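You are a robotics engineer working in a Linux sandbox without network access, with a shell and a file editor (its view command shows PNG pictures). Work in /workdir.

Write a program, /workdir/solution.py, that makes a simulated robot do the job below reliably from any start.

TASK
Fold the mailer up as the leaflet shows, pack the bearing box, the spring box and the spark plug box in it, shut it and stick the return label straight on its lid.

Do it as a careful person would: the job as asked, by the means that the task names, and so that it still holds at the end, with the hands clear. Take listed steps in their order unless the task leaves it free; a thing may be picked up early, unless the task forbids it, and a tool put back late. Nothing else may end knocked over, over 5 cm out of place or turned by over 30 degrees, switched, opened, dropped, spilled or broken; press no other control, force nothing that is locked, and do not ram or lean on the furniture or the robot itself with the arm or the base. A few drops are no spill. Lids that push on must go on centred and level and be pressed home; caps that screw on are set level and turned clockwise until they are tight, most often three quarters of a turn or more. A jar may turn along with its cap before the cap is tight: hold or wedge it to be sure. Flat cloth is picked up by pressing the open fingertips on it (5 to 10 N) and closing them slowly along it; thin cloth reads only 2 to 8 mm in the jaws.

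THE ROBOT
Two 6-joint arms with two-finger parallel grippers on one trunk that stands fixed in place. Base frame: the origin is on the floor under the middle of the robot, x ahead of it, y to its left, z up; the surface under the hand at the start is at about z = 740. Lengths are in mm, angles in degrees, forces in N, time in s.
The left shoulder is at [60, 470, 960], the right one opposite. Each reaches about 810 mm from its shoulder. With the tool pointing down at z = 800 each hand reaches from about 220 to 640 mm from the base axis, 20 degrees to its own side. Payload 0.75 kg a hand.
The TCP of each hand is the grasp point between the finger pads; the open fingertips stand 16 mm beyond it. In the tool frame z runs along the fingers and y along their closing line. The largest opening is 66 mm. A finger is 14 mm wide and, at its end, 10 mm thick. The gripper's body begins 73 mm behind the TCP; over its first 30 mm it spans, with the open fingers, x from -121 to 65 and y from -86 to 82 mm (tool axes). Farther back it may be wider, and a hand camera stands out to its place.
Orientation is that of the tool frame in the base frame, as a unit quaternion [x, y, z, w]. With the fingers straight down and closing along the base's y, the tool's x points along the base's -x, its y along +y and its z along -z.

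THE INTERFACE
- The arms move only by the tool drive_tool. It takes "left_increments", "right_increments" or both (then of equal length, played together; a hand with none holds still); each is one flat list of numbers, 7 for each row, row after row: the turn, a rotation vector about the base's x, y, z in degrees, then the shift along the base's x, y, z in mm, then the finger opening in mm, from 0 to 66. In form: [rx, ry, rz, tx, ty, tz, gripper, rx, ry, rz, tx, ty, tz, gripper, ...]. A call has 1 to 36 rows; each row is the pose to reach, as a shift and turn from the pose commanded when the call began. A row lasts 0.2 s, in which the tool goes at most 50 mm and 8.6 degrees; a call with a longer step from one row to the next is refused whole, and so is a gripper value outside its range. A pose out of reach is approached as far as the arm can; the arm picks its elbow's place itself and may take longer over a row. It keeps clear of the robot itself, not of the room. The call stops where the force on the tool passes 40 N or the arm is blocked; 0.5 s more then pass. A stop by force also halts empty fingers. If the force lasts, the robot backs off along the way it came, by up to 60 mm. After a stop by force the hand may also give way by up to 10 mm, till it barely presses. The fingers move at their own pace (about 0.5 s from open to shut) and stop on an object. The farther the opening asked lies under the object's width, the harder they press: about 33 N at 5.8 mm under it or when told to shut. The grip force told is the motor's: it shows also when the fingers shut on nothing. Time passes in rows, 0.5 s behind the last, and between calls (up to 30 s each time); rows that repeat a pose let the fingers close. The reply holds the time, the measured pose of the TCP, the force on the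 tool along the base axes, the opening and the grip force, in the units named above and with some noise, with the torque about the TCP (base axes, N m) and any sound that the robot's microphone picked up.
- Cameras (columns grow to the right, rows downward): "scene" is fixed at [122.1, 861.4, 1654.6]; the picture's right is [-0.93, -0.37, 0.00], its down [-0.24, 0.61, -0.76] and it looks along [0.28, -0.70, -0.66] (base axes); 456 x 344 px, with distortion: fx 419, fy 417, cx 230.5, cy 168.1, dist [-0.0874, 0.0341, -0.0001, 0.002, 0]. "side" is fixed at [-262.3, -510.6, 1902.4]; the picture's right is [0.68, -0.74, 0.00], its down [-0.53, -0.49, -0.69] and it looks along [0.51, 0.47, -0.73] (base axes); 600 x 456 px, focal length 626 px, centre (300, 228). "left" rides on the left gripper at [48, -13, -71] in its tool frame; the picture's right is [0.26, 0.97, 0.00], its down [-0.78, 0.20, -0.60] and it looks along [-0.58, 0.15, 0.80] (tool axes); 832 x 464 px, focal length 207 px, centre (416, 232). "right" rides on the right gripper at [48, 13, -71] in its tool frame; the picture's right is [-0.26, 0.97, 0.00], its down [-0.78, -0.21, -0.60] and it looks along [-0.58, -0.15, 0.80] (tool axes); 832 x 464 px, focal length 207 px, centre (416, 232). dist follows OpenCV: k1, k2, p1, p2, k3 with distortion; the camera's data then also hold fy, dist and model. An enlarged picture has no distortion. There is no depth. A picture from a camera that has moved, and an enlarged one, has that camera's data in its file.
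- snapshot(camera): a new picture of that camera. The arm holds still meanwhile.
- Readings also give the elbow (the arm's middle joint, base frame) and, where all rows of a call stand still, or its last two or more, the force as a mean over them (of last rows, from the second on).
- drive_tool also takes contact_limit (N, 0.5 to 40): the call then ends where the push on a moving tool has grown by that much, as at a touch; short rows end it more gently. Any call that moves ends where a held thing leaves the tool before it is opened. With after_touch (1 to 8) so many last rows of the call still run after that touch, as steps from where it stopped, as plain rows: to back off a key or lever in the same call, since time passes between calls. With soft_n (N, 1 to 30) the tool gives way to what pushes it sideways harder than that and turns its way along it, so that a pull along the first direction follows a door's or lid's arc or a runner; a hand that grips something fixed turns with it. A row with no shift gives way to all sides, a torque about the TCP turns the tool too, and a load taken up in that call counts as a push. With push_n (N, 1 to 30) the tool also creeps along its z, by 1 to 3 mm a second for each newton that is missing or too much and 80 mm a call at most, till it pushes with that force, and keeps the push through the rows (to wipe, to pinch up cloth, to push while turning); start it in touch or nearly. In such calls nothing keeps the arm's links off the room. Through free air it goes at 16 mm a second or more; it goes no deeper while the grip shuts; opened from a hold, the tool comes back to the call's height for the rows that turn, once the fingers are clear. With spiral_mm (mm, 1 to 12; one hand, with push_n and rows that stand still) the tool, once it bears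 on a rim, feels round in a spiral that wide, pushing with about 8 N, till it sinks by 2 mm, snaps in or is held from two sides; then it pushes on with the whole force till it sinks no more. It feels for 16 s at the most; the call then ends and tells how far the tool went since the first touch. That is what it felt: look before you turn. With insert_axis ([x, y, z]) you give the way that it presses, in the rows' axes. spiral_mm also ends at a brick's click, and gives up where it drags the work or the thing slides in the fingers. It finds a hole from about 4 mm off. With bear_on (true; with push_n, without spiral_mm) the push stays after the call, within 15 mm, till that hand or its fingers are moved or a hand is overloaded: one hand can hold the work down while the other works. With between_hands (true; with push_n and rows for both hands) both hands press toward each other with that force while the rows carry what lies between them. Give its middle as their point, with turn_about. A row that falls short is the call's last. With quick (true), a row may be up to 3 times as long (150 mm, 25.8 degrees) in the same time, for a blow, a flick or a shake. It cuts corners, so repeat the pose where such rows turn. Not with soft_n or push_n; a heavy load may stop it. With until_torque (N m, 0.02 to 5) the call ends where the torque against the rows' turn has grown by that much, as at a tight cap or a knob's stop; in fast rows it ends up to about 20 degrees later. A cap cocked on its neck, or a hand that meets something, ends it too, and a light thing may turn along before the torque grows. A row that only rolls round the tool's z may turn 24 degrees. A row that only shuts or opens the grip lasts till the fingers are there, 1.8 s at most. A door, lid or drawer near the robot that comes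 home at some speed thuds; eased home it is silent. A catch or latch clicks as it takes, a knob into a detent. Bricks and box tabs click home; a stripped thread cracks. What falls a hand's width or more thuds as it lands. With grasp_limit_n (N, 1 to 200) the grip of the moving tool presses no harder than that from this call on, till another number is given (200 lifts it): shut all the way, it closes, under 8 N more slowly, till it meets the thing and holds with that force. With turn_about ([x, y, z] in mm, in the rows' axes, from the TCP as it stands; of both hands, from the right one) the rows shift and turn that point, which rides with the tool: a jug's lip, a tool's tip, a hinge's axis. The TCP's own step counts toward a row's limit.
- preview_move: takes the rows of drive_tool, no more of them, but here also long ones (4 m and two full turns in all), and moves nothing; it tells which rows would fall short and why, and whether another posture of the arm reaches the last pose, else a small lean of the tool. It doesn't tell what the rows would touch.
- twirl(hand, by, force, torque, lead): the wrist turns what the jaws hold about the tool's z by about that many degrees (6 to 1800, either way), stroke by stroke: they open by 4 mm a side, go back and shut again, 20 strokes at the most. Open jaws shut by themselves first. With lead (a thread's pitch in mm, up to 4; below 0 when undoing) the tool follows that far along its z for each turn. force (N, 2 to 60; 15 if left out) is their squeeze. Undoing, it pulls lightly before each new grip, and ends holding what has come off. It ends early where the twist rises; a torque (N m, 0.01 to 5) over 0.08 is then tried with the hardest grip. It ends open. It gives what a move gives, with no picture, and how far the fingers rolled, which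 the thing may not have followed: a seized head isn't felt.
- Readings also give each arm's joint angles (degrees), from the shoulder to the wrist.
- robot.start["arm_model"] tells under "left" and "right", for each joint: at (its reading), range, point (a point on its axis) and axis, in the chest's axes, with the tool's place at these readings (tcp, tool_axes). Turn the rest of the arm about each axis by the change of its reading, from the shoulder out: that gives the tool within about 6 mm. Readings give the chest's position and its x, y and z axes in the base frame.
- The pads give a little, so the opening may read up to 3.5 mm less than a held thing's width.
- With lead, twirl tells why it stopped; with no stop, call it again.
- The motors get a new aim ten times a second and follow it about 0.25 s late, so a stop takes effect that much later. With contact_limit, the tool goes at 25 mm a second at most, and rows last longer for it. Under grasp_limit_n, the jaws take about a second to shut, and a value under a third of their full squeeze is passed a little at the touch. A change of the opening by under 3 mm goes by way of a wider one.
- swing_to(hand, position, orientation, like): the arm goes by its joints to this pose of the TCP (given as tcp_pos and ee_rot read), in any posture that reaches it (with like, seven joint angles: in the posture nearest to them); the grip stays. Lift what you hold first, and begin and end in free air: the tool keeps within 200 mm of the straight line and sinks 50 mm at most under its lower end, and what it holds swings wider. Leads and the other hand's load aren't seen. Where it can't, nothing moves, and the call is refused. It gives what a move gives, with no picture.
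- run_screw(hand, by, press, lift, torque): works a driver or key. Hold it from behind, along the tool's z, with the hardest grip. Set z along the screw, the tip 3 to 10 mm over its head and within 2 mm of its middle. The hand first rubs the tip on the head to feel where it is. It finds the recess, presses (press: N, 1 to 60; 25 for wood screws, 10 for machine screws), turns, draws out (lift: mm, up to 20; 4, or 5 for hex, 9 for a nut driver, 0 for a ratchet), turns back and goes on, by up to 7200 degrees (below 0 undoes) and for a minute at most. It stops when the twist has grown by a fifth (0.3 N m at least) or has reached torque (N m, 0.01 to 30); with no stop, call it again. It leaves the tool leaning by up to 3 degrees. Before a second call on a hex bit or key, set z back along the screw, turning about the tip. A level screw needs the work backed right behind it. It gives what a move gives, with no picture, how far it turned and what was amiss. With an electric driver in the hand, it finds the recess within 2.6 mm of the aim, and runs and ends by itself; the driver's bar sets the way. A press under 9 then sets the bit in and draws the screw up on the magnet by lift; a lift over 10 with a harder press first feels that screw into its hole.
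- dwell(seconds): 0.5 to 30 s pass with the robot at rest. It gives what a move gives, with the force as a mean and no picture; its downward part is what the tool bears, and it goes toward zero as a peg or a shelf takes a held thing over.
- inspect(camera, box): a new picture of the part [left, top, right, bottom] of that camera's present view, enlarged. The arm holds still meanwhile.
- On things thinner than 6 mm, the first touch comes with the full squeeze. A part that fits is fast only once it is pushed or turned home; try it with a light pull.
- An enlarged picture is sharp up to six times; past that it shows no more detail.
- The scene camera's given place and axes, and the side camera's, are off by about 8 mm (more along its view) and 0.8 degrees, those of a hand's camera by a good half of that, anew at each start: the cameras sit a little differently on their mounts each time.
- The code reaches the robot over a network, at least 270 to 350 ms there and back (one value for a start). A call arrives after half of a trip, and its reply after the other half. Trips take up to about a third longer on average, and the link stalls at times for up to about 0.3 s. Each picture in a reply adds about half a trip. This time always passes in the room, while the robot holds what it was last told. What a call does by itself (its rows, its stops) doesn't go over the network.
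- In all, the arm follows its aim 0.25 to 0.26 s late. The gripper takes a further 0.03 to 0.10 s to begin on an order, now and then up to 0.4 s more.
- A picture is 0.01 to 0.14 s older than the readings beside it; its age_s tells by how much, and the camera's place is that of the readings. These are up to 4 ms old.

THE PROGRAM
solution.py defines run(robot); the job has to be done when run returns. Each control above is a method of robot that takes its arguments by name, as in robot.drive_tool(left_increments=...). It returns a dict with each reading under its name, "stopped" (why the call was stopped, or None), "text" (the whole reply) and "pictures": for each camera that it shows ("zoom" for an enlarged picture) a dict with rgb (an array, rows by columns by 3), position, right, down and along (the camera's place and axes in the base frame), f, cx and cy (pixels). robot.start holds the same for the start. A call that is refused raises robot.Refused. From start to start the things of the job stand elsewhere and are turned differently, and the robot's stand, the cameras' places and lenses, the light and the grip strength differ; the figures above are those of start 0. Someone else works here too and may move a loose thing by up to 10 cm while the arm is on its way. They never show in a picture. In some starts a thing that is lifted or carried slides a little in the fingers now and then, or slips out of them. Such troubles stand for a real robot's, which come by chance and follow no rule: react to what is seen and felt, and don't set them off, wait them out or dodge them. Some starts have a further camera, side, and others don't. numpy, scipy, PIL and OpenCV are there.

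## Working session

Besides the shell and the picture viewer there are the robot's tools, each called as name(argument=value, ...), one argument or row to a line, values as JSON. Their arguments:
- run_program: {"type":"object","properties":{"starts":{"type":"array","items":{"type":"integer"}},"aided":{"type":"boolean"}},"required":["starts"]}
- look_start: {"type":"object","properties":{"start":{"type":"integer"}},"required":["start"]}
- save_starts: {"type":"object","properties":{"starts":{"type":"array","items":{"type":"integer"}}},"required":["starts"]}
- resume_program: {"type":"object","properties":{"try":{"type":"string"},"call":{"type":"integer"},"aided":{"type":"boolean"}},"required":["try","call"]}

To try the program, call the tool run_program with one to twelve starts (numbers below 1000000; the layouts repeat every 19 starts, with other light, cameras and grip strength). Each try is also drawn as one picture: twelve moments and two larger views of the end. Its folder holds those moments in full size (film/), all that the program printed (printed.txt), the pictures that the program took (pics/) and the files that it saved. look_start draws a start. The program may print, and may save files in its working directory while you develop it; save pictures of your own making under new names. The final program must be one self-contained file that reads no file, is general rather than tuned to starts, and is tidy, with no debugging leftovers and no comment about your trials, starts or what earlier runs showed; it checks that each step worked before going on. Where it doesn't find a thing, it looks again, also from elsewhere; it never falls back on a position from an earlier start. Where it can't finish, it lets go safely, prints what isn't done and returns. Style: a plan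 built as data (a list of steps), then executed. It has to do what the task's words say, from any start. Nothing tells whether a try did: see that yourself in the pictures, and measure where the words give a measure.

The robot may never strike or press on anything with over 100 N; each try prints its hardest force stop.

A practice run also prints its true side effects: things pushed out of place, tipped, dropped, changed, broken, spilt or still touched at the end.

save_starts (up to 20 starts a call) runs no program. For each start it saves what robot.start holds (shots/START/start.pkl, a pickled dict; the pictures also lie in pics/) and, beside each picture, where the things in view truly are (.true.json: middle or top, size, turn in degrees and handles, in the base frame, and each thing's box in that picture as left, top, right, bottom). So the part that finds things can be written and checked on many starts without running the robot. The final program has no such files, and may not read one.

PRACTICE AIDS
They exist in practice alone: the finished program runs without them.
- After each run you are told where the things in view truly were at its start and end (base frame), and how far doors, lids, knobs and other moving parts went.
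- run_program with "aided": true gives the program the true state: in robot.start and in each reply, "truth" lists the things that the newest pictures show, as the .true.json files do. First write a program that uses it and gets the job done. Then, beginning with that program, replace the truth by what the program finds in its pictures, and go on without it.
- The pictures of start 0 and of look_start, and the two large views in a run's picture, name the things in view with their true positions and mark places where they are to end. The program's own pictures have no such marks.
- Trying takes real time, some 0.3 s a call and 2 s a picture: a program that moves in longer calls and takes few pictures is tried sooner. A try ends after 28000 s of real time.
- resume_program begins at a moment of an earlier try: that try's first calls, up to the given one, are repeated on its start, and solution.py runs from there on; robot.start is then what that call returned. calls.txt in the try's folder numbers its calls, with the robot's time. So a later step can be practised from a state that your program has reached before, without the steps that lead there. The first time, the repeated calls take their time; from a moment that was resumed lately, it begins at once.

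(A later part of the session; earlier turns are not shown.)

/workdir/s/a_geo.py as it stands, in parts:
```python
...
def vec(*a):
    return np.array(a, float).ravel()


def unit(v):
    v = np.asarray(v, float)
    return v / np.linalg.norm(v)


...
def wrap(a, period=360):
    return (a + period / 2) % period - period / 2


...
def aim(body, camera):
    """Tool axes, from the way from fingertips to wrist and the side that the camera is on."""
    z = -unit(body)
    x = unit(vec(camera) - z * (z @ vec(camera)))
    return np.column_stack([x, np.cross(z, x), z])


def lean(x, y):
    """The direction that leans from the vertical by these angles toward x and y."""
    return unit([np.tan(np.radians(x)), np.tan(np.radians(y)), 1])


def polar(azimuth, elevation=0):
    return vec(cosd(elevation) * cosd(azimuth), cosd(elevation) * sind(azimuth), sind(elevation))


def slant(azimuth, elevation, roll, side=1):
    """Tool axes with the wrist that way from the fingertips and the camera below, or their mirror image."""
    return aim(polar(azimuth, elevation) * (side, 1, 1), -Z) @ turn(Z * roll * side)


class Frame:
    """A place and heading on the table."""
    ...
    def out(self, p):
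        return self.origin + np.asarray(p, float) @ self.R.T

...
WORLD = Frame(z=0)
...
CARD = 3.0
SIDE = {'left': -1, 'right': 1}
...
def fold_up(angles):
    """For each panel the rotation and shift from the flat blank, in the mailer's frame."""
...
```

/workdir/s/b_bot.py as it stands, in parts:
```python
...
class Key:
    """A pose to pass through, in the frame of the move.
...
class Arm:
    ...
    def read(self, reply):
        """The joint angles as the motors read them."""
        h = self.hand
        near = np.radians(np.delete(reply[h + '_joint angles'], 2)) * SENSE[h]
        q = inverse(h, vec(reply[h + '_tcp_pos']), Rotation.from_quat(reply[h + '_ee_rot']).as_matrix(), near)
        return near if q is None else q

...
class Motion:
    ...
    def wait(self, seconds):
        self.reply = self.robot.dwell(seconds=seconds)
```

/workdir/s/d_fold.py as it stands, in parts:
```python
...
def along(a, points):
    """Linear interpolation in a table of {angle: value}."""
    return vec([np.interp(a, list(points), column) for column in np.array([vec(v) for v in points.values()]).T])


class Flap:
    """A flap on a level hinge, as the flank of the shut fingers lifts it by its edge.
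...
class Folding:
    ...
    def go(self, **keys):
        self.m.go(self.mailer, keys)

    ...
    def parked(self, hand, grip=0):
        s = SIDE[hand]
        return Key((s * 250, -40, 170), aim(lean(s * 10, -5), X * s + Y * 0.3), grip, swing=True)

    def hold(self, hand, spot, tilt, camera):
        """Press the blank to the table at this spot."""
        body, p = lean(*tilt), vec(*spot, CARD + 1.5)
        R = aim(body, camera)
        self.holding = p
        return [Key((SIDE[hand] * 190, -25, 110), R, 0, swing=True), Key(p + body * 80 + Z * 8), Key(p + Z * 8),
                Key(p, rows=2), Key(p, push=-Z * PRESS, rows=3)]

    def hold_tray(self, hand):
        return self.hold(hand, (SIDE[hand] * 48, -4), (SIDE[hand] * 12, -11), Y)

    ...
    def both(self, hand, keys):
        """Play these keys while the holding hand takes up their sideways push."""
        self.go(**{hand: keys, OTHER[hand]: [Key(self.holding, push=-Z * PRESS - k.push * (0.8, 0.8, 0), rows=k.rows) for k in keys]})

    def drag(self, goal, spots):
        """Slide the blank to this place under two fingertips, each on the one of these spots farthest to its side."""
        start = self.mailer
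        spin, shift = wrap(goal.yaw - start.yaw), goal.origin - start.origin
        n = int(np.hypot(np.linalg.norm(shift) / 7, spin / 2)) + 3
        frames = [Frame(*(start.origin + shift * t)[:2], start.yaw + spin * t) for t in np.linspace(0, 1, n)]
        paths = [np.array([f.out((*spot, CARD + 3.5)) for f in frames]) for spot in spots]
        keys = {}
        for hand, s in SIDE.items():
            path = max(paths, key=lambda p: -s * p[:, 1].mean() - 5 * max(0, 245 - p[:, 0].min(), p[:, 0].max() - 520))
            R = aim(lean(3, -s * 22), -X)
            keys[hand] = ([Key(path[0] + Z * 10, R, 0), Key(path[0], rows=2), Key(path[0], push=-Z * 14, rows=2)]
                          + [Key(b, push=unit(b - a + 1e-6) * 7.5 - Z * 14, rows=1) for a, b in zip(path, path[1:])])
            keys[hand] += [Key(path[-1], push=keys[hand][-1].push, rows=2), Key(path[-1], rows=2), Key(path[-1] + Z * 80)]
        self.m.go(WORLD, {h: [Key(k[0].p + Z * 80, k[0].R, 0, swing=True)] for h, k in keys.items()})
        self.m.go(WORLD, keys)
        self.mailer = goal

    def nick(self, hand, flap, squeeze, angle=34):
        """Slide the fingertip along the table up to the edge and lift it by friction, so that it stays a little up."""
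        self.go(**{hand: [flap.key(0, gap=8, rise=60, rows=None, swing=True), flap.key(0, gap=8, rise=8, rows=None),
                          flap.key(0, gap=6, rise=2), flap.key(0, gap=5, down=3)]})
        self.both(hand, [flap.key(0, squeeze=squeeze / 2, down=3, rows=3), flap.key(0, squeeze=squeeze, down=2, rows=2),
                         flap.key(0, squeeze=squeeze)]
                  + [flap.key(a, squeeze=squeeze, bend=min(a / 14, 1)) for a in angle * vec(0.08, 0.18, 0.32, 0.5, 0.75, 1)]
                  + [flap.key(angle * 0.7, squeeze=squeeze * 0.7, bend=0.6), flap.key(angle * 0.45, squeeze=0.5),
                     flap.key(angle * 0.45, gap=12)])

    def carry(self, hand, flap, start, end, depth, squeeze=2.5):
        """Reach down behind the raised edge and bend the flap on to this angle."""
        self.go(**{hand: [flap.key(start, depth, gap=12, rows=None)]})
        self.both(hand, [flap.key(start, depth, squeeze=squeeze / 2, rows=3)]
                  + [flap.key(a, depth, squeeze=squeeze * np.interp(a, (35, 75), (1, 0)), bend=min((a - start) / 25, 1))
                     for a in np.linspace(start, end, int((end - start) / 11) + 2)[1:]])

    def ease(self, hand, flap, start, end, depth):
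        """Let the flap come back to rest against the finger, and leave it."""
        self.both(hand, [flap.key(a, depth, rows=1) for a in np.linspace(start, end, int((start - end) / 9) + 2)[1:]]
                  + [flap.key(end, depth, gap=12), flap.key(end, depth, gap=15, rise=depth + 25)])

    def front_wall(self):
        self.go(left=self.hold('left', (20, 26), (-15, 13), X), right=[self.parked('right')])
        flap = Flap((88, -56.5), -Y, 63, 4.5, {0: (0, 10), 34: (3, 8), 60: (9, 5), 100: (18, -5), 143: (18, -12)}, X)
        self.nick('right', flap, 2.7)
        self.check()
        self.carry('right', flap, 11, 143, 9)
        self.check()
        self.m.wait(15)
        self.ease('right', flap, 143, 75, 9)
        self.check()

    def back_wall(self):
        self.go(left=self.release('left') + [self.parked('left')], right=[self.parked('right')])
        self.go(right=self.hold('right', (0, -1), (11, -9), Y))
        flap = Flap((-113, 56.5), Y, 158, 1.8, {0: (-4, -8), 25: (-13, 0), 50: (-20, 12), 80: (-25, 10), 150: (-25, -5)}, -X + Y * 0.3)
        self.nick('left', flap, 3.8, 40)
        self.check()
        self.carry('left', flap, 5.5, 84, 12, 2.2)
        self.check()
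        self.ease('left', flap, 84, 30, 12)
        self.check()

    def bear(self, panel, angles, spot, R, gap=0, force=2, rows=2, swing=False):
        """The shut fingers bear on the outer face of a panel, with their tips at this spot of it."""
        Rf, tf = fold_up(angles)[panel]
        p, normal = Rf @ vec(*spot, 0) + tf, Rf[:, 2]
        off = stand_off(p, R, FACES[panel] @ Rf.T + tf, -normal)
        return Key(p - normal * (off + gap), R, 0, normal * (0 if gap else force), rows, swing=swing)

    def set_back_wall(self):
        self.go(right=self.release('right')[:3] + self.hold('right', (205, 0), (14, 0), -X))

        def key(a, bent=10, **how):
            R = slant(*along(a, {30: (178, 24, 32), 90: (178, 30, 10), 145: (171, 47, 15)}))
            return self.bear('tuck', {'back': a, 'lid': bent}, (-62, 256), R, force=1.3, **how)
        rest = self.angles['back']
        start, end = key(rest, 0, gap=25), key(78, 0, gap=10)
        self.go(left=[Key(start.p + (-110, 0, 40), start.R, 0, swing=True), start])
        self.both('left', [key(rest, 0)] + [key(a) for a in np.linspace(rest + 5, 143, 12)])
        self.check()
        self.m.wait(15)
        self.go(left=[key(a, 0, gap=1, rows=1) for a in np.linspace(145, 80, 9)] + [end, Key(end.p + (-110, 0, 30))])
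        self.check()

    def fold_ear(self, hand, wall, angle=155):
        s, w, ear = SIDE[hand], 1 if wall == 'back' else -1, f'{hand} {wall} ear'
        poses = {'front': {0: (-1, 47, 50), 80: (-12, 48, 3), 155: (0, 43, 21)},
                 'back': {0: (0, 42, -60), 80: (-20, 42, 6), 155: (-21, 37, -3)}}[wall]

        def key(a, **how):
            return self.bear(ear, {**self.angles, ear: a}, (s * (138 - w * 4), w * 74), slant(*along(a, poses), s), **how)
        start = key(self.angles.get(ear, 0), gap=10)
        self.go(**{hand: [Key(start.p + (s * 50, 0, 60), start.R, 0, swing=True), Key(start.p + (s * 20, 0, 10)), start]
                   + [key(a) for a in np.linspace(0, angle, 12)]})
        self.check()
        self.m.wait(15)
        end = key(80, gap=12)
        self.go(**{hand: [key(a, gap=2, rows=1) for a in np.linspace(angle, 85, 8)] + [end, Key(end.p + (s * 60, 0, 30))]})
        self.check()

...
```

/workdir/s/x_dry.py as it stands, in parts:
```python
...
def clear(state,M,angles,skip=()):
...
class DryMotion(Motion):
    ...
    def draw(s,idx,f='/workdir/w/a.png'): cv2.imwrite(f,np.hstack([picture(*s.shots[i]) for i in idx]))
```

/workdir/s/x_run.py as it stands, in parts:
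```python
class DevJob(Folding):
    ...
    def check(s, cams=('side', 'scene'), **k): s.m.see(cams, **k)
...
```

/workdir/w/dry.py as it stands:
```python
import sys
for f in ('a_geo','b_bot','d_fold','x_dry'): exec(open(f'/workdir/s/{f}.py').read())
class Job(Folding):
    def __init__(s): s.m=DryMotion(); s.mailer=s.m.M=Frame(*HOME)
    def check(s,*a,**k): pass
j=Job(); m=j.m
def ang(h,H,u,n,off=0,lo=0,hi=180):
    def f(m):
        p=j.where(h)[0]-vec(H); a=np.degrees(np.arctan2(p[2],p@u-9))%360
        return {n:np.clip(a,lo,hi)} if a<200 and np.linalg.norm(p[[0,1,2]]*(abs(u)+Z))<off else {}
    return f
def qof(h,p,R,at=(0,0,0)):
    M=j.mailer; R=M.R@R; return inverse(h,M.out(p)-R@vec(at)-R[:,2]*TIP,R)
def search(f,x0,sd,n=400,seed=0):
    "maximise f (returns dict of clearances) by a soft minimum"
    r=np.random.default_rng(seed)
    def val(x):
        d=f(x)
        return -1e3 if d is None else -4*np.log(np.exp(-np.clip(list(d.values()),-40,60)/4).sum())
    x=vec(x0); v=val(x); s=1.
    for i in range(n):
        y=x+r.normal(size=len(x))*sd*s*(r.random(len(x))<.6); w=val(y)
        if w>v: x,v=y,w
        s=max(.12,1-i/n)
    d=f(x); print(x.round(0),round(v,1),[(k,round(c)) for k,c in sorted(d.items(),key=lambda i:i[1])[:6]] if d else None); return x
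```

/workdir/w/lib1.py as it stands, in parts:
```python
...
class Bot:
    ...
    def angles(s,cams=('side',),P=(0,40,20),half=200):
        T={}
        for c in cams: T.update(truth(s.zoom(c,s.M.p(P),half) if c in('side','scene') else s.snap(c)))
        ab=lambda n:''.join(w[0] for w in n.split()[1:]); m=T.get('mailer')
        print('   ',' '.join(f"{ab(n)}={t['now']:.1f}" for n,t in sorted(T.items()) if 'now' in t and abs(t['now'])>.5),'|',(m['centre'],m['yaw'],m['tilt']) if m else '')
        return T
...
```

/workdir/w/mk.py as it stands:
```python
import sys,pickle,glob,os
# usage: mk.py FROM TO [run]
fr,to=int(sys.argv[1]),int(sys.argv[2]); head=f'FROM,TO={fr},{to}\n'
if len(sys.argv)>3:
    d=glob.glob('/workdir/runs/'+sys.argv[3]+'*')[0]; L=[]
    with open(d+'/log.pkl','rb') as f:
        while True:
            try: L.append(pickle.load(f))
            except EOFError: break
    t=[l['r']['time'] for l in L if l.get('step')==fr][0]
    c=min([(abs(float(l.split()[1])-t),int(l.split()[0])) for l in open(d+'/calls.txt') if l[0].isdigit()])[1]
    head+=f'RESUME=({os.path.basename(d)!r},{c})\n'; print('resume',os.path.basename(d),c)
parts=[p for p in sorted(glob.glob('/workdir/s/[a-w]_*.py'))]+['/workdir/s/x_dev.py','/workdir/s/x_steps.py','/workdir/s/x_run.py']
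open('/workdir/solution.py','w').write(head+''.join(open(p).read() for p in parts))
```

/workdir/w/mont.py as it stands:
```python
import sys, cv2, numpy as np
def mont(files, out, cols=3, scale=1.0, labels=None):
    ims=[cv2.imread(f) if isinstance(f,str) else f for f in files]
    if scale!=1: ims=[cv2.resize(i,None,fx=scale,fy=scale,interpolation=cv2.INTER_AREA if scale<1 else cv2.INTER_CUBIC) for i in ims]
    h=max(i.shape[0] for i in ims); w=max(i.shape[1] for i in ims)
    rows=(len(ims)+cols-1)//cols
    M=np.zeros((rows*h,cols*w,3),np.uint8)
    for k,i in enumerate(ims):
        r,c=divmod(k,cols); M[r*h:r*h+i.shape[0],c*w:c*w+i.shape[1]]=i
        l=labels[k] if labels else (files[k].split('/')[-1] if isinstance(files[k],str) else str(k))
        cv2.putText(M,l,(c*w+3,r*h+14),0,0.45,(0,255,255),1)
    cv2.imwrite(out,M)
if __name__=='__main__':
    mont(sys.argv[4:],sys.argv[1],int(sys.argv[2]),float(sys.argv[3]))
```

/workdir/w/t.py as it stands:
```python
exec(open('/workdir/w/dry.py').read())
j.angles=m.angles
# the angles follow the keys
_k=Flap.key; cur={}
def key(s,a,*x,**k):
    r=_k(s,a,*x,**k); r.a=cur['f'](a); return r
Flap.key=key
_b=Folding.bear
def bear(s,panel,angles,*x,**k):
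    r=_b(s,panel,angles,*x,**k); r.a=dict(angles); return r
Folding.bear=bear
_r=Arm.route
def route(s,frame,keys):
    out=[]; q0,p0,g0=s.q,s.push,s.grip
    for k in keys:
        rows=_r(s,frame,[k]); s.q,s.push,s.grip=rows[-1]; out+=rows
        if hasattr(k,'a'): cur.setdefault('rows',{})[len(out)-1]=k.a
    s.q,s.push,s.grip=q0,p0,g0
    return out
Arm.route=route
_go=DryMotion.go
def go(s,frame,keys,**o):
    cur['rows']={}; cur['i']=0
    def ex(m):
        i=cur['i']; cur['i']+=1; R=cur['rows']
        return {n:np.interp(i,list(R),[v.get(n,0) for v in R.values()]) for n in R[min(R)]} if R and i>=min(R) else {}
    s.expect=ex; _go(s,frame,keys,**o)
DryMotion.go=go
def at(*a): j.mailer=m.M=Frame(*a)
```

View /workdir/start0/pics/000_side.png

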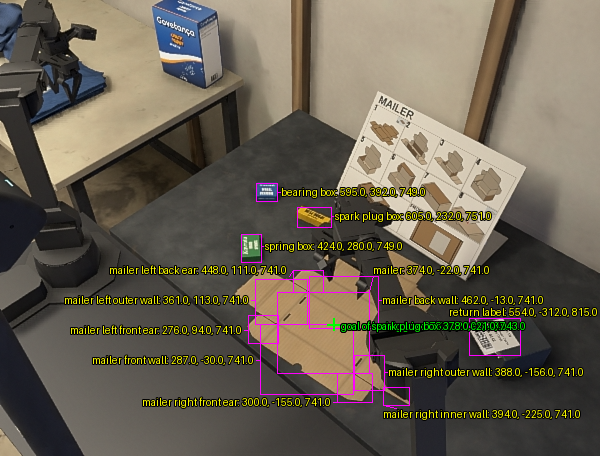

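```bash
cd /workdir && python3 w/mont.py w/a.png 2 1 runs/045_start0/pics/125_zoom.png runs/045_start0/pics/126_zoom.png runs/045_start0/pics/137_zoom.png runs/045_start0/pics/138_zoom.png; cat shots/0/pics/000_side.true.json | head -c 5000
```

```text
{"time_s": 0.0, "things": [{"name": "mailer", "centre": [374.0, -22.0, 741.0], "size": [206.0, 113.0, 3.0], "yaw": -84.0, "tilt": 0, "foot_top_z": [740.0, 743.0], "box": [277, 292, 369, 373]}, {"name": "bearing box", "centre": [595.0, 392.0, 749.0], "size": [54.0, 54.0, 19.0], "yaw": -48.0, "tilt": 0, "foot_top_z": [740.0, 759.0], "box": [256, 183, 277, 201]}, {"name": "mailer inside", "top": [378.0, -21.0, 743.0], "size": [162.0, 86.0], "yaw": -84.0}, {"name": "spring box", "centre": [424.0, 280.0, 749.0], "size": [75.0, 46.0, 18.0], "yaw": 48.0, "tilt": 0, "foot_top_z": [740.0, 758.0], "box": [241, 234, 261, 262]}, {"name": "spark plug box", "centre": [605.0, 232.0, 751.0], "size": [88.0, 24.0, 22.0], "yaw": 101.0, "tilt": 0, "foot_top_z": [740.0, 762.0], "box": [297, 207, 331, 227]}, {"name": "return label", "centre": [554.0, -312.0, 815.0], "size": [70.0, 80.0, 0.0], "yaw": -120.0, "tilt": 0, "foot_top_z": [814.0, 816.0], "box": [469, 318, 520, 355]}, {"name": "mailer front wall", "centre": [287.0, -30.0, 741.0], "moves": "turns", "axis": [-0.1, 1.0, 0.0], "pivot": [318.0, -27.0, 741.0], "now": 0.0, "shut_open": [90.0, 0.0], "box": [260, 324, 353, 394]}, {"name": "mailer right outer wall", "centre": [388.0, -156.0, 741.0], "moves": "turns", "axis": [-1.0, -0.1, 0.0], "pivot": [384.0, -125.0, 741.0], "now": -0.0, "shut_open": [90.0, 0.0], "box": [354, 355, 384, 390]}, {"name": "mailer right front ear", "centre": [300.0, -155.0, 741.0], "handles": [[306.0, -174.0, 741.0]], "moves": "turns", "axis": [-1.0, -0.1, 0.0], "pivot":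 [296.0, -130.0, 741.0], "now": -0.0, "shut_open": [90.0, 0.0], "box": [337, 373, 372, 402]}, {"name": "mailer right wall top", "centre": [391.0, -191.0, 741.0], "moves": "turns", "axis": [-1.0, -0.1, 0.0], "pivot": [391.0, -187.0, 741.0], "now": 0.0, "shut_open": [90.0, 0.0]}, {"name": "mailer back wall", "centre": [462.0, -13.0, 741.0], "moves": "turns", "axis": [0.1, -1.0, 0.0], "pivot": [430.0, -16.0, 741.0], "now": -0.0, "shut_open": [90.0, 0.0], "box": [309, 276, 378, 328]}, {"name": "mailer right back ear", "centre": [473.0, -138.0, 741.0], "handles": [[471.0, -157.0, 741.0]], "moves": "turns", "axis": [-1.0, -0.1, 0.0], "pivot": [472.0, -112.0, 741.0], "now": 0.0, "shut_open": [90.0, 0.0]}, {"name": "mailer right inner wall", "centre": [394.0, -225.0, 741.0], "handles": [[397.0, -248.0, 741.0]], "moves": "turns", "axis": [-1.0, -0.1, 0.0], "pivot": [391.0, -194.0, 741.0], "now": 0.0, "shut_open": [90.0, 0.0], "box": [383, 387, 409, 405]}, {"name": "mailer left front ear", "centre": [276.0, 94.0, 741.0], "handles": [[278.0, 114.0, 741.0]], "moves": "turns", "axis": [1.0, 0.1, 0.0], "pivot": [276.0, 69.0, 741.0], "now": -0.0, "shut_open": [90.0, 0.0], "box": [248, 315, 278, 343]}, {"name": "mailer left outer wall", "centre": [361.0, 113.0, 741.0], "moves": "turns", "axis": [1.0, 0.1, 0.0], "pivot": [364.0, 81.0, 741.0], "now": -0.0, "shut_open": [90.0, 0.0], "box": [255, 279, 307, 324]}, {"name": "mailer left back ear", "centre": [448.0, 111.0, 741.0], "handles": [[442.0, 130.0, 741.0]], "moves": "turns", "axis": [1.0, 0.1, 0.0], "pivot": [453.0, 86.0, 741.0], "now": 0.0, "shut_open": [90.0, 0.0], "box": [293, 270, 323, 292]}]}
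```

View /workdir/w/a.png

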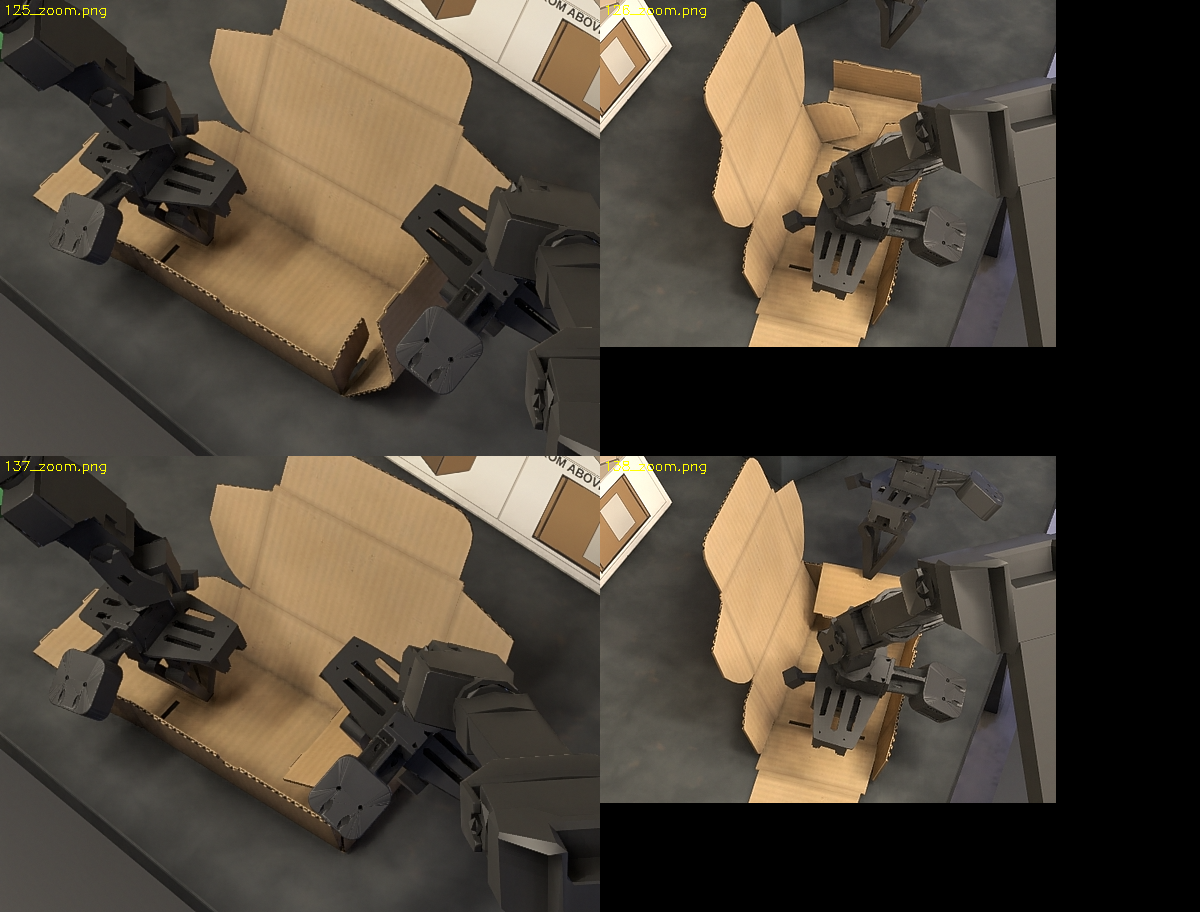

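```bash
cd /workdir && python3 - <<'E'
import re
s=open('s/d_fold.py').read()
a=s.index("    def front_wall(self):"); b=s.index("    def back_wall(self):")
s=s[:a]+'''    def front_wall(self):
        self.go(left=self.hold('left', (20, 26), (-15, 13), X), right=[self.parked('right')])
        flap = Flap((88, -56.5), -Y, 63, 4.5, {0: (0, 10), 34: (3, 8), 60: (9, 5), 100: (18, -5), 143: (18, -12)}, X)
        self.nick('right', flap, 2.7)
        self.check()
        self.carry('right', flap, 11, 100, 9)
        self.ease('right', flap, 100, 45, 9)
        self.check()

'''+s[b:]
a=s.index("    def fold_ear(self")
s=s[:a]+'''    def set_front_wall(self):
        def key(a, **how):
            R = aim(lean(*along(a, {40: (-16, -16), 100: (-16, -20), 150: (-16, -27)})), -X)
            return self.bear('front', {'front': a}, (48, -109), R, **how)
        rest = self.angles['front']
        start, end = key(rest, gap=12), key(80, gap=12)
        self.go(left=[Key(start.p + (-20, -15, 70), start.R, 0, swing=True), Key(start.p + (0, -12, 25)), start])
        self.both('left', [key(a, force=np.interp(a, (rest, 100, 140, 151), (1, 4.5, 5, 8))) for a in np.linspace(rest, 151, 12)])
        self.check()
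        self.m.wait(15)
        self.go(left=[key(a, gap=1, rows=1) for a in np.linspace(148, 85, 9)] + [end, Key(end.p + (-20, -15, 60))])
        self.check()

'''+s[a:]
s=s.replace("for a in np.linspace(rest + 5, 143, 12)])","for a in np.linspace(rest + 5, 151, 12)])").replace("for a in np.linspace(145, 80, 9)] + [end","for a in np.linspace(152, 85, 9)] + [end")
open('s/d_fold.py','w').write(s)
E
cat > w/t2.py <<'E'
exec(open('/workdir/w/t.py').read())
at(355,50,-69)
m.angles.update(front=50,back=31,lid=2)
m.limit=-99; j.go(left=[j.parked('left')],right=j.hold('right', (0, -1), (11, -9), Y)); m.limit=14
m.wait=lambda t:None
j.set_back_wall()
m.angles.update(front=47,back=90,lid=4)
j.set_front_wall()
m.draw([4,7])
E
python3 w/t2.py
```

```text
#1 n62 
#2 n27 l.rail/lwing=6@26
#3 n26 l.fing/tuck=-1@10 l.cube/platform=6@25 l.fing/platform=9@25 r.cube/rwing=10@20 l.rail/lwing=10@0 l.fing/lid=12@25
#4 n16 l.fing/tuck=1@8 r.cube/rwing=10@2
#5 n29 l.rail/platform=-29@28 l.cube/tuck=-17@15 l.rail/tuck=-17@12 l.fing/tuck=-13@16 l.fing/lid=-8@16 l.wrist/tuck=-7@14 l.cube/lid=-4@15
#6 n24 l.rail/platform=-25@0 l.fing/front=-1@1 l.cube/platform=4@0 l.wrist/platform=13@0
#7 n14 l.fing/front=0@6 l.rail/platform=1@10
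```

```bash
cd /workdir && cat > w/t2.py <<'E'
exec(open('/workdir/w/t.py').read())
at(355,50,-69)
m.angles.update(front=50,back=31,lid=2)
m.limit=-99; j.go(left=[j.parked('left')],right=j.hold('right', (205, 0), (14, 0), -X))
qr=m.arms['right'].q
for spot in ((-118,178),(-105,190)):
 for a,x0 in ((30,(178,20,30)),(60,(178,24,20)),(90,(178,30,10)),(120,(175,40,10)),(151,(171,50,15))):
  A={'back':a,'lid':6 if a>30 else 2,'front':50,'left wing':8 if a>30 else 0}
  def f(x):
    k=j.bear('left wing',A,spot,slant(*x)); q=qof('left',k.p,k.R)
    if q is None: return None
    d={f'{b}/{c}':v for (h,b,c),v in clear({'left':(q,0),'right':(qr,0)},j.mailer,A).items() if h=='left' and (b,c)!=('fing','left wing')}
    Rf,tf=fold_up(A)['left wing']; d['off']=40-abs((k.p-(Rf@vec(*spot,0)+tf))@Rf[:,2])
    return d
  print(spot,a,end=' '); search(f,x0,(10,8,15),150)
E
python3 w/t2.py
```

```text
(-118, 178) 30 [142.  27.   1.] 12.1 [('off', 15), ('cube/table', 17), ('joint/limit', 18), ('fing/lid', 28), ('fing/tuck', 31), ('rail/tuck', 40)]
(-118, 178) 60 [167.  12.  -6.] 21.3 [('fing/lid', 23), ('off', 27), ('joint/limit', 32), ('fing/back', 47), ('fing/left back ear', 48), ('cube/left inner', 51)]
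(-118, 178) 90 [167.   8. -12.] 22.5 [('fing/lid', 24), ('joint/limit', 29), ('off', 30), ('fing/tuck', 51), ('fing/back', 52), ('fing/left back ear', 53)]
(-118, 178) 120 [160.  14.   5.] 24.4 [('fing/lid', 26), ('off', 31), ('joint/limit', 34), ('rail/platform', 43), ('cube/left inner', 44), ('fing/back', 47)]
(-118, 178) 151 [165.  72. -15.] 16.9 [('fing/lid', 19), ('fing/left front ear', 23), ('fing/front', 27), ('cube/platform', 32), ('fing/tuck', 36), ('off', 37)]
(-105, 190) 30 [150.  27.  39.] 10.6 [('fing/lid', 13), ('off', 16), ('joint/limit', 21), ('cube/table', 24), ('rail/table', 24), ('fing/tuck', 30)]
(-105, 190) 60 [172.  32.  50.] 15.2 [('off', 18), ('fing/lid', 19), ('fing/tuck', 24), ('cube/left wing', 44), ('joint/limit', 46), ('rail/left wing', 47)]
(-105, 190) 90 [170.   1.  42.] 14.6 [('fing/lid', 16), ('joint/limit', 23), ('off', 26), ('fing/tuck', 35), ('rail/left outer', 41), ('rail/left top', 41)]
(-105, 190) 120 [159.  15.   6.] 15.0 [('fing/lid', 15), ('off', 31), ('fing/tuck', 32), ('joint/limit', 36), ('rail/platform', 44), ('cube/left back ear', 44)]
(-105, 190) 151 [159.  40. -21.] 10.3 [('fing/lid', 11), ('fing/left front ear', 18), ('fing/front', 22), ('rail/platform', 24), ('cube/platform', 30), ('fing/tuck', 30)]
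```

```bash
cd /workdir && cat > w/t2.py <<'E'
exec(open('/workdir/w/t.py').read())
at(355,50,-69)
m.angles.update(front=50,back=31,lid=2)
m.limit=-99; j.go(left=[j.parked('left')],right=j.hold('right', (205, 0), (14, 0), -X))
qr=m.arms['right'].q
for spot in ((-62,250),):
 for a,x0 in ((30,(178,24,32)),(90,(178,30,10)),(120,(175,40,10)),(135,(171,50,15)),(151,(171,50,15))):
  A={'back':a,'lid':14 if a>30 else 2,'front':50}
  def f(x):
    k=j.bear('tuck',A,spot,slant(*x)); q=qof('left',k.p,k.R)
    if q is None: return None
    d={f'{b}/{c}':v for (h,b,c),v in clear({'left':(q,0),'right':(qr,0)},j.mailer,A).items() if h=='left' and (b,c)!=('fing','tuck')}
    Rf,tf=fold_up(A)['tuck']; d['off']=40-abs((k.p-(Rf@vec(*spot,0)+tf))@Rf[:,2])
    return d
  print(spot,a,end=' '); search(f,x0,(10,8,15),150)
for a in (45,75,100,125,151):
  A={'back':90,'lid':5,'front':a}
  def f(x):
    k=j.bear('front',A,(45,-109),aim(lean(x[0],x[1]),polar(x[2]))); q=qof('left',k.p,k.R)
    if q is None: return None
    d={f'{b}/{c}':v for (h,b,c),v in clear({'left':(q,0),'right':(qr,0)},j.mailer,A).items() if h=='left' and (b,c)!=('fing','front')}
    return d
  print(a,end=' '); search(f,(-15,-10,180),(6,6,15),150)
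E
python3 w/t2.py
```

```text
(-62, 250) 30 [166.  15.   6.] 13.0 [('off', 18), ('fing/lid', 18), ('joint/limit', 18), ('rail/left wing', 24), ('fing/left wing', 25), ('rail/leaflet', 29)]
(-62, 250) 90 [181.  28. -36.] 17.5 [('fing/lid', 20), ('off', 21), ('fing/left wing', 28), ('cube/left wing', 31), ('rail/left wing', 43), ('joint/limit', 48)]
(-62, 250) 120 [214.  43.   6.] 17.2 [('fing/lid', 19), ('off', 22), ('fing/left wing', 34), ('cube/tuck', 50), ('joint/limit', 50), ('rail/tuck', 57)]
(-62, 250) 135 [211.  44.  39.] 15.1 [('fing/lid', 15), ('off', 30), ('fing/platform', 32), ('cube/platform', 34), ('fing/left wing', 34), ('rail/platform', 36)]
(-62, 250) 151 [126.  58.  26.] 11.5 [('fing/lid', 13), ('fing/left wing', 19), ('fing/platform', 24), ('fing/front', 26), ('fing/left front ear', 28), ('rail/platform', 28)]
45 [  2.   4. 179.] 5.3 [('rail/platform', 6), ('joint/limit', 16), ('fing/right front ear', 30), ('d405/Rrail', 32), ('cube/platform', 33), ('wrist/platform', 35)]
75 [-15.   3. 180.] 27.9 [('joint/limit', 31), ('rail/platform', 34), ('cube/front', 36), ('rail/tuck', 38), ('d405/Rcube', 41), ('rail/lid', 42)]
100 [-15. -11. 182.] 26.1 [('rail/platform', 30), ('joint/limit', 31), ('rail/lid', 33), ('rail/tuck', 36), ('rail/right wing', 39), ('d405/Rcube', 43)]
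125 [-15. -25. 186.] 23.5 [('rail/platform', 28), ('joint/limit', 29), ('rail/lid', 29), ('rail/tuck', 33), ('d405/Rcube', 39), ('rail/right wing', 43)]
151 [-23. -36. 193.] 23.4 [('joint/limit', 26), ('rail/lid', 29), ('wrist/platform', 32), ('rail/tuck', 36), ('rail/platform', 36), ('fing/right front ear', 40)]
```

```bash
cd /workdir && python3 - <<'E'
s=open('s/d_fold.py').read()
a=s.index("    def set_front_wall(self):"); b=s.index("    def fold_ear(self")
s=s[:a]+'''    def set_front_wall(self):
        flap = Flap((45, -56.5), -Y, 63, 4.5, {45: (-10, 3), 75: (-15, 0), 100: (-15, -11), 125: (-15, -24), 151: (-20, -32)}, -X)
        rest = self.angles['front']
        start = flap.key(rest, 10, gap=12, rows=None)
        self.go(left=[Key(start.p + (-110, -10, 70), start.R, 0, swing=True), Key(start.p + (0, 0, 50), at=start.at), start])
        self.both('left', [flap.key(a, 10, bend=np.interp(a, (rest, 100, 140, 151), (0.1, 1, 1, 1.7)),
                                    squeeze=np.interp(a, (40, 80), (0.5, 0))) for a in np.linspace(rest, 151, 12)])
        self.check()
        self.m.wait(15)
        self.ease('left', flap, 151, 80, 10)
        self.check()

'''+s[b:]
s=s.replace("{30: (178, 24, 32), 90: (178, 30, 10), 145: (171, 47, 15)}","{30: (176, 22, 26), 90: (180, 30, 10), 125: (180, 44, 15), 151: (150, 56, 22)}").replace("(-62, 256), R, force=1.3","(-62, 252), R, force=1.4").replace("def key(a, bent=10","def key(a, bent=14")
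s=s.replace("Key(end.p + (-110, 0, 30))])","Key(end.p + (-110, 0, 30)), Key((-220, -40, 200))])")
open('s/d_fold.py','w').write(s)
E
cat > w/t2.py <<'E'
exec(open('/workdir/w/t.py').read())
at(355,50,-69)
m.angles.update(front=50,back=31,lid=2)
m.limit=-99; j.go(left=[j.parked('left')],right=j.hold('right', (0, -1), (11, -9), Y)); m.limit=16
m.wait=lambda t:None
j.set_back_wall()
m.angles.update(front=47,back=90,lid=4)
cur['f']=lambda a:{'front':a}
j.set_front_wall()
E
python3 w/t2.py
```

```text
#1 n62 
#2 n27 l.rail/lwing=8@26
#3 n26 l.fing/tuck=-1@8 r.cube/rwing=10@20 l.fing/lid=10@25 l.rail/lwing=11@0
#4 n24 l.fing/tuck=1@8 r.cube/rwing=10@2 l.fing/lid=13@0 l.joint/limit=15@23
#5 n27 l.fing/tuck=6@11 l.fing/lid=6@11 l.fing/lwing=7@11 l.fing/front=9@26 l.rail/tuck=15@15
#6 n24 l.fing/front=-2@23
#7 n12 l.fing/front=-1@7
```

```bash
cd /workdir && python3 - <<'E'
s=open('s/d_fold.py').read()
s=s.replace("Key(end.p + (-110, 0, 30)), Key((-220, -40, 200))])","Key(end.p + (-130, 0, 30)), self.parked('left')])")
s=s.replace("Key(start.p + (-110, -10, 70), start.R, 0, swing=True)","Key(start.p + (-130, 10, 90), start.R, 0, swing=True)")
open('s/d_fold.py','w').write(s)
E
python3 w/t2.py
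cat > s/x_steps.py <<'E'
START = 0
STEPS = [('stage', 'spring box', 400, 440), ('stage', 'spark plug box', 500, 470), ('move', 355, 50, -69), ('park', 'left', 'right'), ('locate',),
         ('front_wall',), ('back_wall',), ('set_back_wall',), ('set_front_wall',), ('leave', 'right'), ('park', 'left', 'right'), ('locate',),
         ('move', 370, 20, -90), ('park', 'left', 'right'), ('locate',),
         ('take', 'left'), ('fold_ear', 'right', 'front'), ('fold_ear', 'right', 'back'), ('leave', 'left'),
         ('hold_at', 'left', (-75, -4), (-18, -11), Y), ('hook_side', 'right'), ('raise_side', 'right'), ('roll_side', 'right'), ('leave', 'left'), ('park', 'left', 'right'), ('locate',),
]
E
python3 - <<'E'
s=open('/workdir/s/d_fold.py').read()
a=s.index("    def drag(self"); b=s.index("    def nick(self")
s=s[:a]+'''    def drag(self, goal, spots):
        """Slide the blank to this place under two fingertips, each on the one of these spots farthest to its side."""
        start = self.mailer
        spin, shift = wrap(goal.yaw - start.yaw), goal.origin - start.origin
        n = int(np.hypot(np.linalg.norm(shift) / 4.5, spin / 1.3)) + 3
        frames = [Frame(*(start.origin + shift * t)[:2], start.yaw + spin * t) for t in np.linspace(0, 1, n)]
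        paths = [np.array([f.out((*spot, CARD + 3.5)) for f in frames]) for spot in spots]
        keys = {}
        for hand, s in SIDE.items():
            path = max(paths, key=lambda p: -s * p[:, 1].mean() - 5 * max(0, 245 - p[:, 0].min(), p[:, 0].max() - 520))
            R = aim(lean(3, -s * 25), -X)
            keys[hand] = ([Key(path[0] + Z * 10, R, 0), Key(path[0], rows=2), Key(path[0], push=-Z * 20, rows=3)]
                          + [Key(b, push=unit(b - a + 1e-6) * 11 - Z * 20, rows=1) for a, b in zip(path, path[1:])])
            keys[hand] += [Key(path[-1], push=keys[hand][-1].push, rows=2), Key(path[-1], rows=3), Key(path[-1] + Z * 80)]
        self.m.go(WORLD, {h: [Key(k[0].p + Z * 80, k[0].R, 0, swing=True)] for h, k in keys.items()})
        self.m.go(WORLD, keys)
        self.mailer = goal

'''+s[b:]
open('/workdir/s/d_fold.py','w').write(s)
E
python3 w/mk.py 2 18 029
```

```text
#1 n62 
#2 n27 l.rail/lwing=8@26
#3 n26 l.fing/tuck=-1@8 r.cube/rwing=10@20 l.fing/lid=10@25 l.rail/lwing=11@0
#4 n41 l.fing/tuck=1@8 r.cube/rwing=10@2 l.fing/lid=13@0
#5 n21 l.fing/front=9@20
#6 n24 l.fing/front=-2@23
#7 n12 l.fing/front=-1@7
resume 029_start0 10
```

resume_program(
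  try="029_start0",
  call=10,
  aided=true,
)

```text
start 0: the program ran to its end; ended at 323 s after 78 calls; force stops 0; side effects: return box is still touched; picture: runs/046_start0/film.png
truly, at the start (base frame, mm): mailer middle [374.0, -22.0, 741.0], turned -84.0 degrees; bearing box middle [595.0, 392.0, 749.0], turned -48.0 degrees; mailer inside top [378.0, -21.0, 743.0], turned -84.0 degrees; spring box middle [424.0, 280.0, 749.0], turned 48.0 degrees; spark plug box middle [605.0, 232.0, 751.0], turned 101.0 degrees; return label middle [554.0, -312.0, 815.0], turned -120.0 degrees; mailer front wall middle [287.0, -30.0, 741.0], turned to 0.0 degrees (shut 90.0, open 0.0); mailer right outer wall middle [388.0, -156.0, 741.0], turned to -0.0 degrees (shut 90.0, open 0.0); mailer right front ear middle [300.0, -155.0, 741.0], turned to -0.0 degrees (shut 90.0, open 0.0); mailer right wall top middle [391.0, -191.0, 741.0], turned to 0.0 degrees (shut 90.0, open 0.0); mailer back wall middle [462.0, -13.0, 741.0], turned to -0.0 degrees (shut 90.0, open 0.0); mailer right back ear middle [473.0, -138.0, 741.0], turned to 0.0 degrees (shut 90.0, open 0.0); mailer right inner wall middle [394.0, -225.0, 741.0], turned to 0.0 degrees (shut 90.0, open 0.0); mailer left front ear middle [276.0, 94.0, 741.0], turned to -0.0 degrees (shut 90.0, open 0.0); mailer left outer wall middle [361.0, 113.0, 741.0], turned to -0.0 degrees (shut 90.0, open 0.0); mailer left back ear middle [448.0, 111.0, 741.0], turned to 0.0 degrees (shut 90.0, open 0.0)
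truly, at the end (base frame, mm): mailer middle [378.0, 24.0, 741.0], turned -85.0 degrees; bearing box middle [595.0, 392.0, 749.0], turned -48.0 degrees; mailer inside top [382.0, 24.0, 743.0], turned -85.0 degrees; spring box middle [408.0, 439.0, 749.0], turned 47.0 degrees; spark plug box middle [505.0, 467.0, 751.0], turned 100.0 degrees; return label middle [554.0, -312.0, 815.0], turned -120.0 degrees; mailer right inner wall middle [396.0, -179.0, 742.0], turned to 0.1 degrees (shut 90.0, open 0.0); mailer right wall top middle [393.0, -145.0, 742.0], turned to -0.1 degrees (shut 90.0, open 0.0); mailer front wall middle [317.0, 19.0, 772.0], turned to 79.8 degrees (shut 90.0, open 0.0); mailer left outer wall middle [367.0, 158.0, 742.0], turned to 0.0 degrees (shut 90.0, open 0.0); mailer back wall middle [445.0, 30.0, 771.0], turned to 70.3 degrees (shut 90.0, open 0.0); mailer left front ear middle [301.0, 142.0, 770.0], turned to -11.8 degrees (shut 90.0, open 0.0); mailer right outer wall middle [390.0, -111.0, 742.0], turned to 0.0 degrees (shut 90.0, open 0.0); mailer left back ear middle [434.0, 154.0, 770.0], turned to -1.0 degrees (shut 90.0, open 0.0); mailer right back ear middle [430.0, -71.0, 778.0], turned to 92.3 degrees (shut 90.0, open 0.0); mailer right lid wing middle [470.0, -84.0, 856.0], turned to 0.0 degrees (shut 90.0, open 0.0)
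truly, parts that move: mailer front wall turns from 90 (shut) to 0 (open) degrees: 0 at the start, 0 to 147.5 on the way, 79.8 at the end; mailer right outer wall turns from 90 (shut) to 0 (open) degrees: -0 at the start, -0.8 to 0.2 on the way, 0 at the end; mailer right front ear turns from 90 (shut) to 0 (open) degrees: -0 at the start, -26.4 to 155.8 on the way, 93.2 at the end; mailer right wall top turns from 90 (shut) to 0 (open) degrees: 0 at the start, -0.5 to 0.1 on the way, -0.1 at the end; mailer back wall turns from 90 (shut) to 0 (open) degrees: -0 at the start, -0 to 82.7 on the way, 70.3 at the end; mailer right back ear turns from 90 (shut) to 0 (open) degrees: 0 at the start, -5.8 to 154.2 on the way, 92.3 at the end; mailer right inner wall turns from 90 (shut) to 0 (open) degrees: 0 at the start, 0 to 0.6 on the way, 0.1 at the end; mailer left front ear turns from 90 (shut) to 0 (open) degrees: -0 at the start, -26.4 to -0 on the way, -11.8 at the end
 ([369.0, 33.0, 742.0], -74.0, 0) [365.6  33.7 -73.7]
== 5 front_wall
t67 l[21,26,4] e[1,0,-1] r[251,-39,171] e[1,1,1]
t71 r[87,-134,1] e[-1,-1,-1]
t77 r[86,-138,19] e[-2,0,1] l[20,25,4] e[0,-1,-1]
    front=9 | ([369.0, 33.0, 741.0], -73.0, 0) 
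t79 r[86,-143,7] e[-1,0,2]
t84 r[87,-56,55] e[2,2,1] l[20,25,4] e[0,-1,-1]
t87 r[87,-129,72] e[0,0,0] l[20,26,4] e[0,0,0]
    front=49 | ([369.0, 33.0, 741.0], -73.0, 0) 
== 6 back_wall
t100 l[-250,-40,170] e[0,0,0] r[251,-41,169] e[1,-1,-1]
t106 r[-2,0,4] e[-2,1,-1]
t113 l[-112,229,0] e[-1,1,-1]
t119 l[-111,228,50] e[-1,0,1] r[0,0,4] e[0,1,-1]
    front=49 back=5 | ([368.0, 29.0, 741.0], -73.0, 0) 
t121 l[-108,238,6] e[0,-1,1]
t126 l[-102,86,150] e[2,1,2] r[0,0,4] e[0,1,-1]
    lw=3 back=75 front=49 lid=10 | ([368.0, 29.0, 741.0], -73.0, 0) 
t130 l[-107,220,106] e[0,0,1] r[0,0,4] e[0,1,-1]
    front=49 back=32 | ([368.0, 29.0, 741.0], -73.0, 0) 
== 7 set_back_wall
t145 r[204,1,3] e[-1,1,-2]
t152 l[-62,249,63] e[0,0,0]
t158 l[-61,-122,74] e[1,3,1] r[204,1,3] e[-1,1,-2]
    rbe=-4 front=49 lid=31 | ([368.0, 30.0, 742.0], -73.0, 0) 
t186 l[-249,-40,169] e[1,0,-1]
     | ([367.0, 30.0, 741.0], -73.0, 0) 
== 8 set_front_wall
t192 l[47,-125,39] e[1,-2,0]
t197 l[47,-23,31] e[2,-4,7] r[205,0,3] e[0,0,-2]
    front=143 rfe=-12 back=81 lid=16 lfe=-12 | ([375.0, 31.0, 741.0], -75.0, 0) 
t218 l[47,-94,89] e[0,1,1] r[205,0,3] e[0,0,-1]
    front=88 rfe=-12 lid=16 back=81 | ([375.0, 31.0, 741.0], -75.0, 0) 
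== 9 leave right
t221 r[190,-24,110] e[0,1,0]
== 10 park left right
t229 l[-249,-41,169] e[1,-1,-1] r[251,-40,170] e[1,0,0]
== 11 locate
    lfe=-12 rfe=-12 | ([376.0, 31.0, 741.0], -75.0, 0) [371.8  31.8 -74.8]
== 12 move 370 20 -90
t237 l[322,227,837] e[3,0,0] r[427,-163,837] e[2,1,1]
t244 l[369,222,827] e[-1,-1,1] r[371,-183,826] e[1,0,-1]
== 13 park left right
t248 l[-250,-40,170] e[0,0,0] r[250,-40,170] e[0,0,0]
== 14 locate
    rfe=-12 lfe=-12 | ([379.0, 23.0, 741.0], -85.0, 0) [374.8  24.2 -85.1]
== 15 take left
t255 l[-48,-4,3] e[0,0,-1] r[248,-39,170] e[-2,1,0]
== 16 fold_ear right front
t266 r[66,-32,19] e[0,-2,-1]
    rfe=153 front=84 back=80 lfe=-12 | ([379.0, 24.0, 741.0], -85.0, 0) 
t286 r[184,-20,55] e[-1,0,2]
    front=80 back=80 lfe=-12 rfe=93 | ([378.0, 24.0, 741.0], -85.0, 0) 
== 17 fold_ear right back
t302 r[74,39,22] e[1,1,-1]
    rbe=152 rfe=93 front=80 back=74 lfe=-12 | ([378.0, 24.0, 741.0], -85.0, 0) 
t322 r[186,32,57] e[-1,0,0]
    front=80 back=70 lfe=-12 rbe=92 | ([378.0, 24.0, 741.0], -85.0, 0)
```

```bash
cd /workdir && cat > w/t2.py <<'E'
exec(open('/workdir/w/t.py').read())
at(372,22,-88)
m.angles.update(front=80,back=72,lid=12)
m.limit=-99; j.go(right=[j.parked('right')],left=j.hold_tray('left'))
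ql=m.arms['left'].q
for panel,spot in (('right wing',(122,178)),('back',(78,108))):
 for a,x0 in ((68,(25,20,0)),(93,(25,25,0))):
  A={'back':a,'lid':12,'front':80,'right front ear':92,'right back ear':92}
  def f(x):
    k=j.bear(panel,A,spot,slant(*x)); q=qof('right',k.p,k.R)
    if q is None: return None
    d={f'{b}/{c}':v for (h,b,c),v in clear({'right':(q,0),'left':(ql,0)},j.mailer,A).items() if (h=='right' or c[0]=='R') and (b,c)!=('fing',panel)}
    Rf,tf=fold_up(A)[panel]; d['off']=40-abs((k.p-(Rf@vec(*spot,0)+tf))@Rf[:,2])
    return d
  print(spot,a,end=' '); search(f,x0,(10,8,15),150)
print('third pass')
at(360,40,-72)
m.limit=-99; j.go(left=[j.parked('left')],right=j.hold('right', (205, 0), (14, 0), -X)); qr=m.arms['right'].q
for a,x0 in ((62,(135,18,0)),(90,(135,25,0)),(120,(135,40,0)),(148,(135,55,0))):
  A={'back':a,'lid':4,'front':50}; spot=(-66,108); panel='back'
  def f(x):
    k=j.bear(panel,A,spot,slant(*x)); q=qof('left',k.p,k.R)
    if q is None: return None
    d={f'{b}/{c}':v for (h,b,c),v in clear({'left':(q,0),'right':(qr,0)},j.mailer,A).items() if h=='left' and (b,c)!=('fing',panel)}
    Rf,tf=fold_up(A)[panel]; d['off']=35-abs((k.p-(Rf@vec(*spot,0)+tf))@Rf[:,2])
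    return d
  print(spot,a,end=' '); search(f,x0,(10,8,15),200)
E
python3 w/t2.py
```

```text
(122, 178) 68 [ 8. 21. 17.] 19.4 [('fing/lid', 23), ('joint/limit', 24), ('off', 26), ('fing/back', 50), ('cube/right wing', 51), ('fing/right back ear', 52)]
(122, 178) 93 [  9.  16. -14.] 23.4 [('fing/lid', 26), ('joint/limit', 29), ('off', 29), ('cube/right inner', 52), ('fing/right back ear', 53), ('fing/back', 53)]
(78, 108) 68 [27. 23.  8.] -4.9 [('fing/lid', 0), ('fing/right wing', 0), ('fing/right back ear', 2), ('joint/limit', 3), ('d405/right wing', 7), ('rail/right wing', 8)]
(78, 108) 93 [31. 22. 35.] -1.1 [('fing/right back ear', 2), ('fing/lid', 5), ('joint/limit', 6), ('fing/right wing', 7), ('rail/right wing', 16), ('cube/table', 18)]
third pass
(-66, 108) 62 [116.  22.  19.] -2.1 [('fing/lid', 3), ('fing/left wing', 4), ('joint/limit', 5), ('cube/table', 6), ('d405/left wing', 7), ('d405/tuck', 7)]
(-66, 108) 90 [130.  23.  33.] 3.0 [('fing/lid', 6), ('fing/left wing', 8), ('fing/left back ear', 9), ('joint/limit', 18), ('cube/table', 19), ('rail/table', 26)]
(-66, 108) 120 [137.  30.  44.] 4.1 [('fing/lid', 7), ('fing/left wing', 9), ('fing/left back ear', 11), ('joint/limit', 26), ('rail/table', 26), ('rail/left inner', 27)]
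(-66, 108) 148 [104.  32.  12.] 5.0 [('fing/lid', 6), ('joint/limit', 13), ('cube/table', 17), ('fing/left wing', 17), ('fing/left back ear', 18), ('off', 31)]
```

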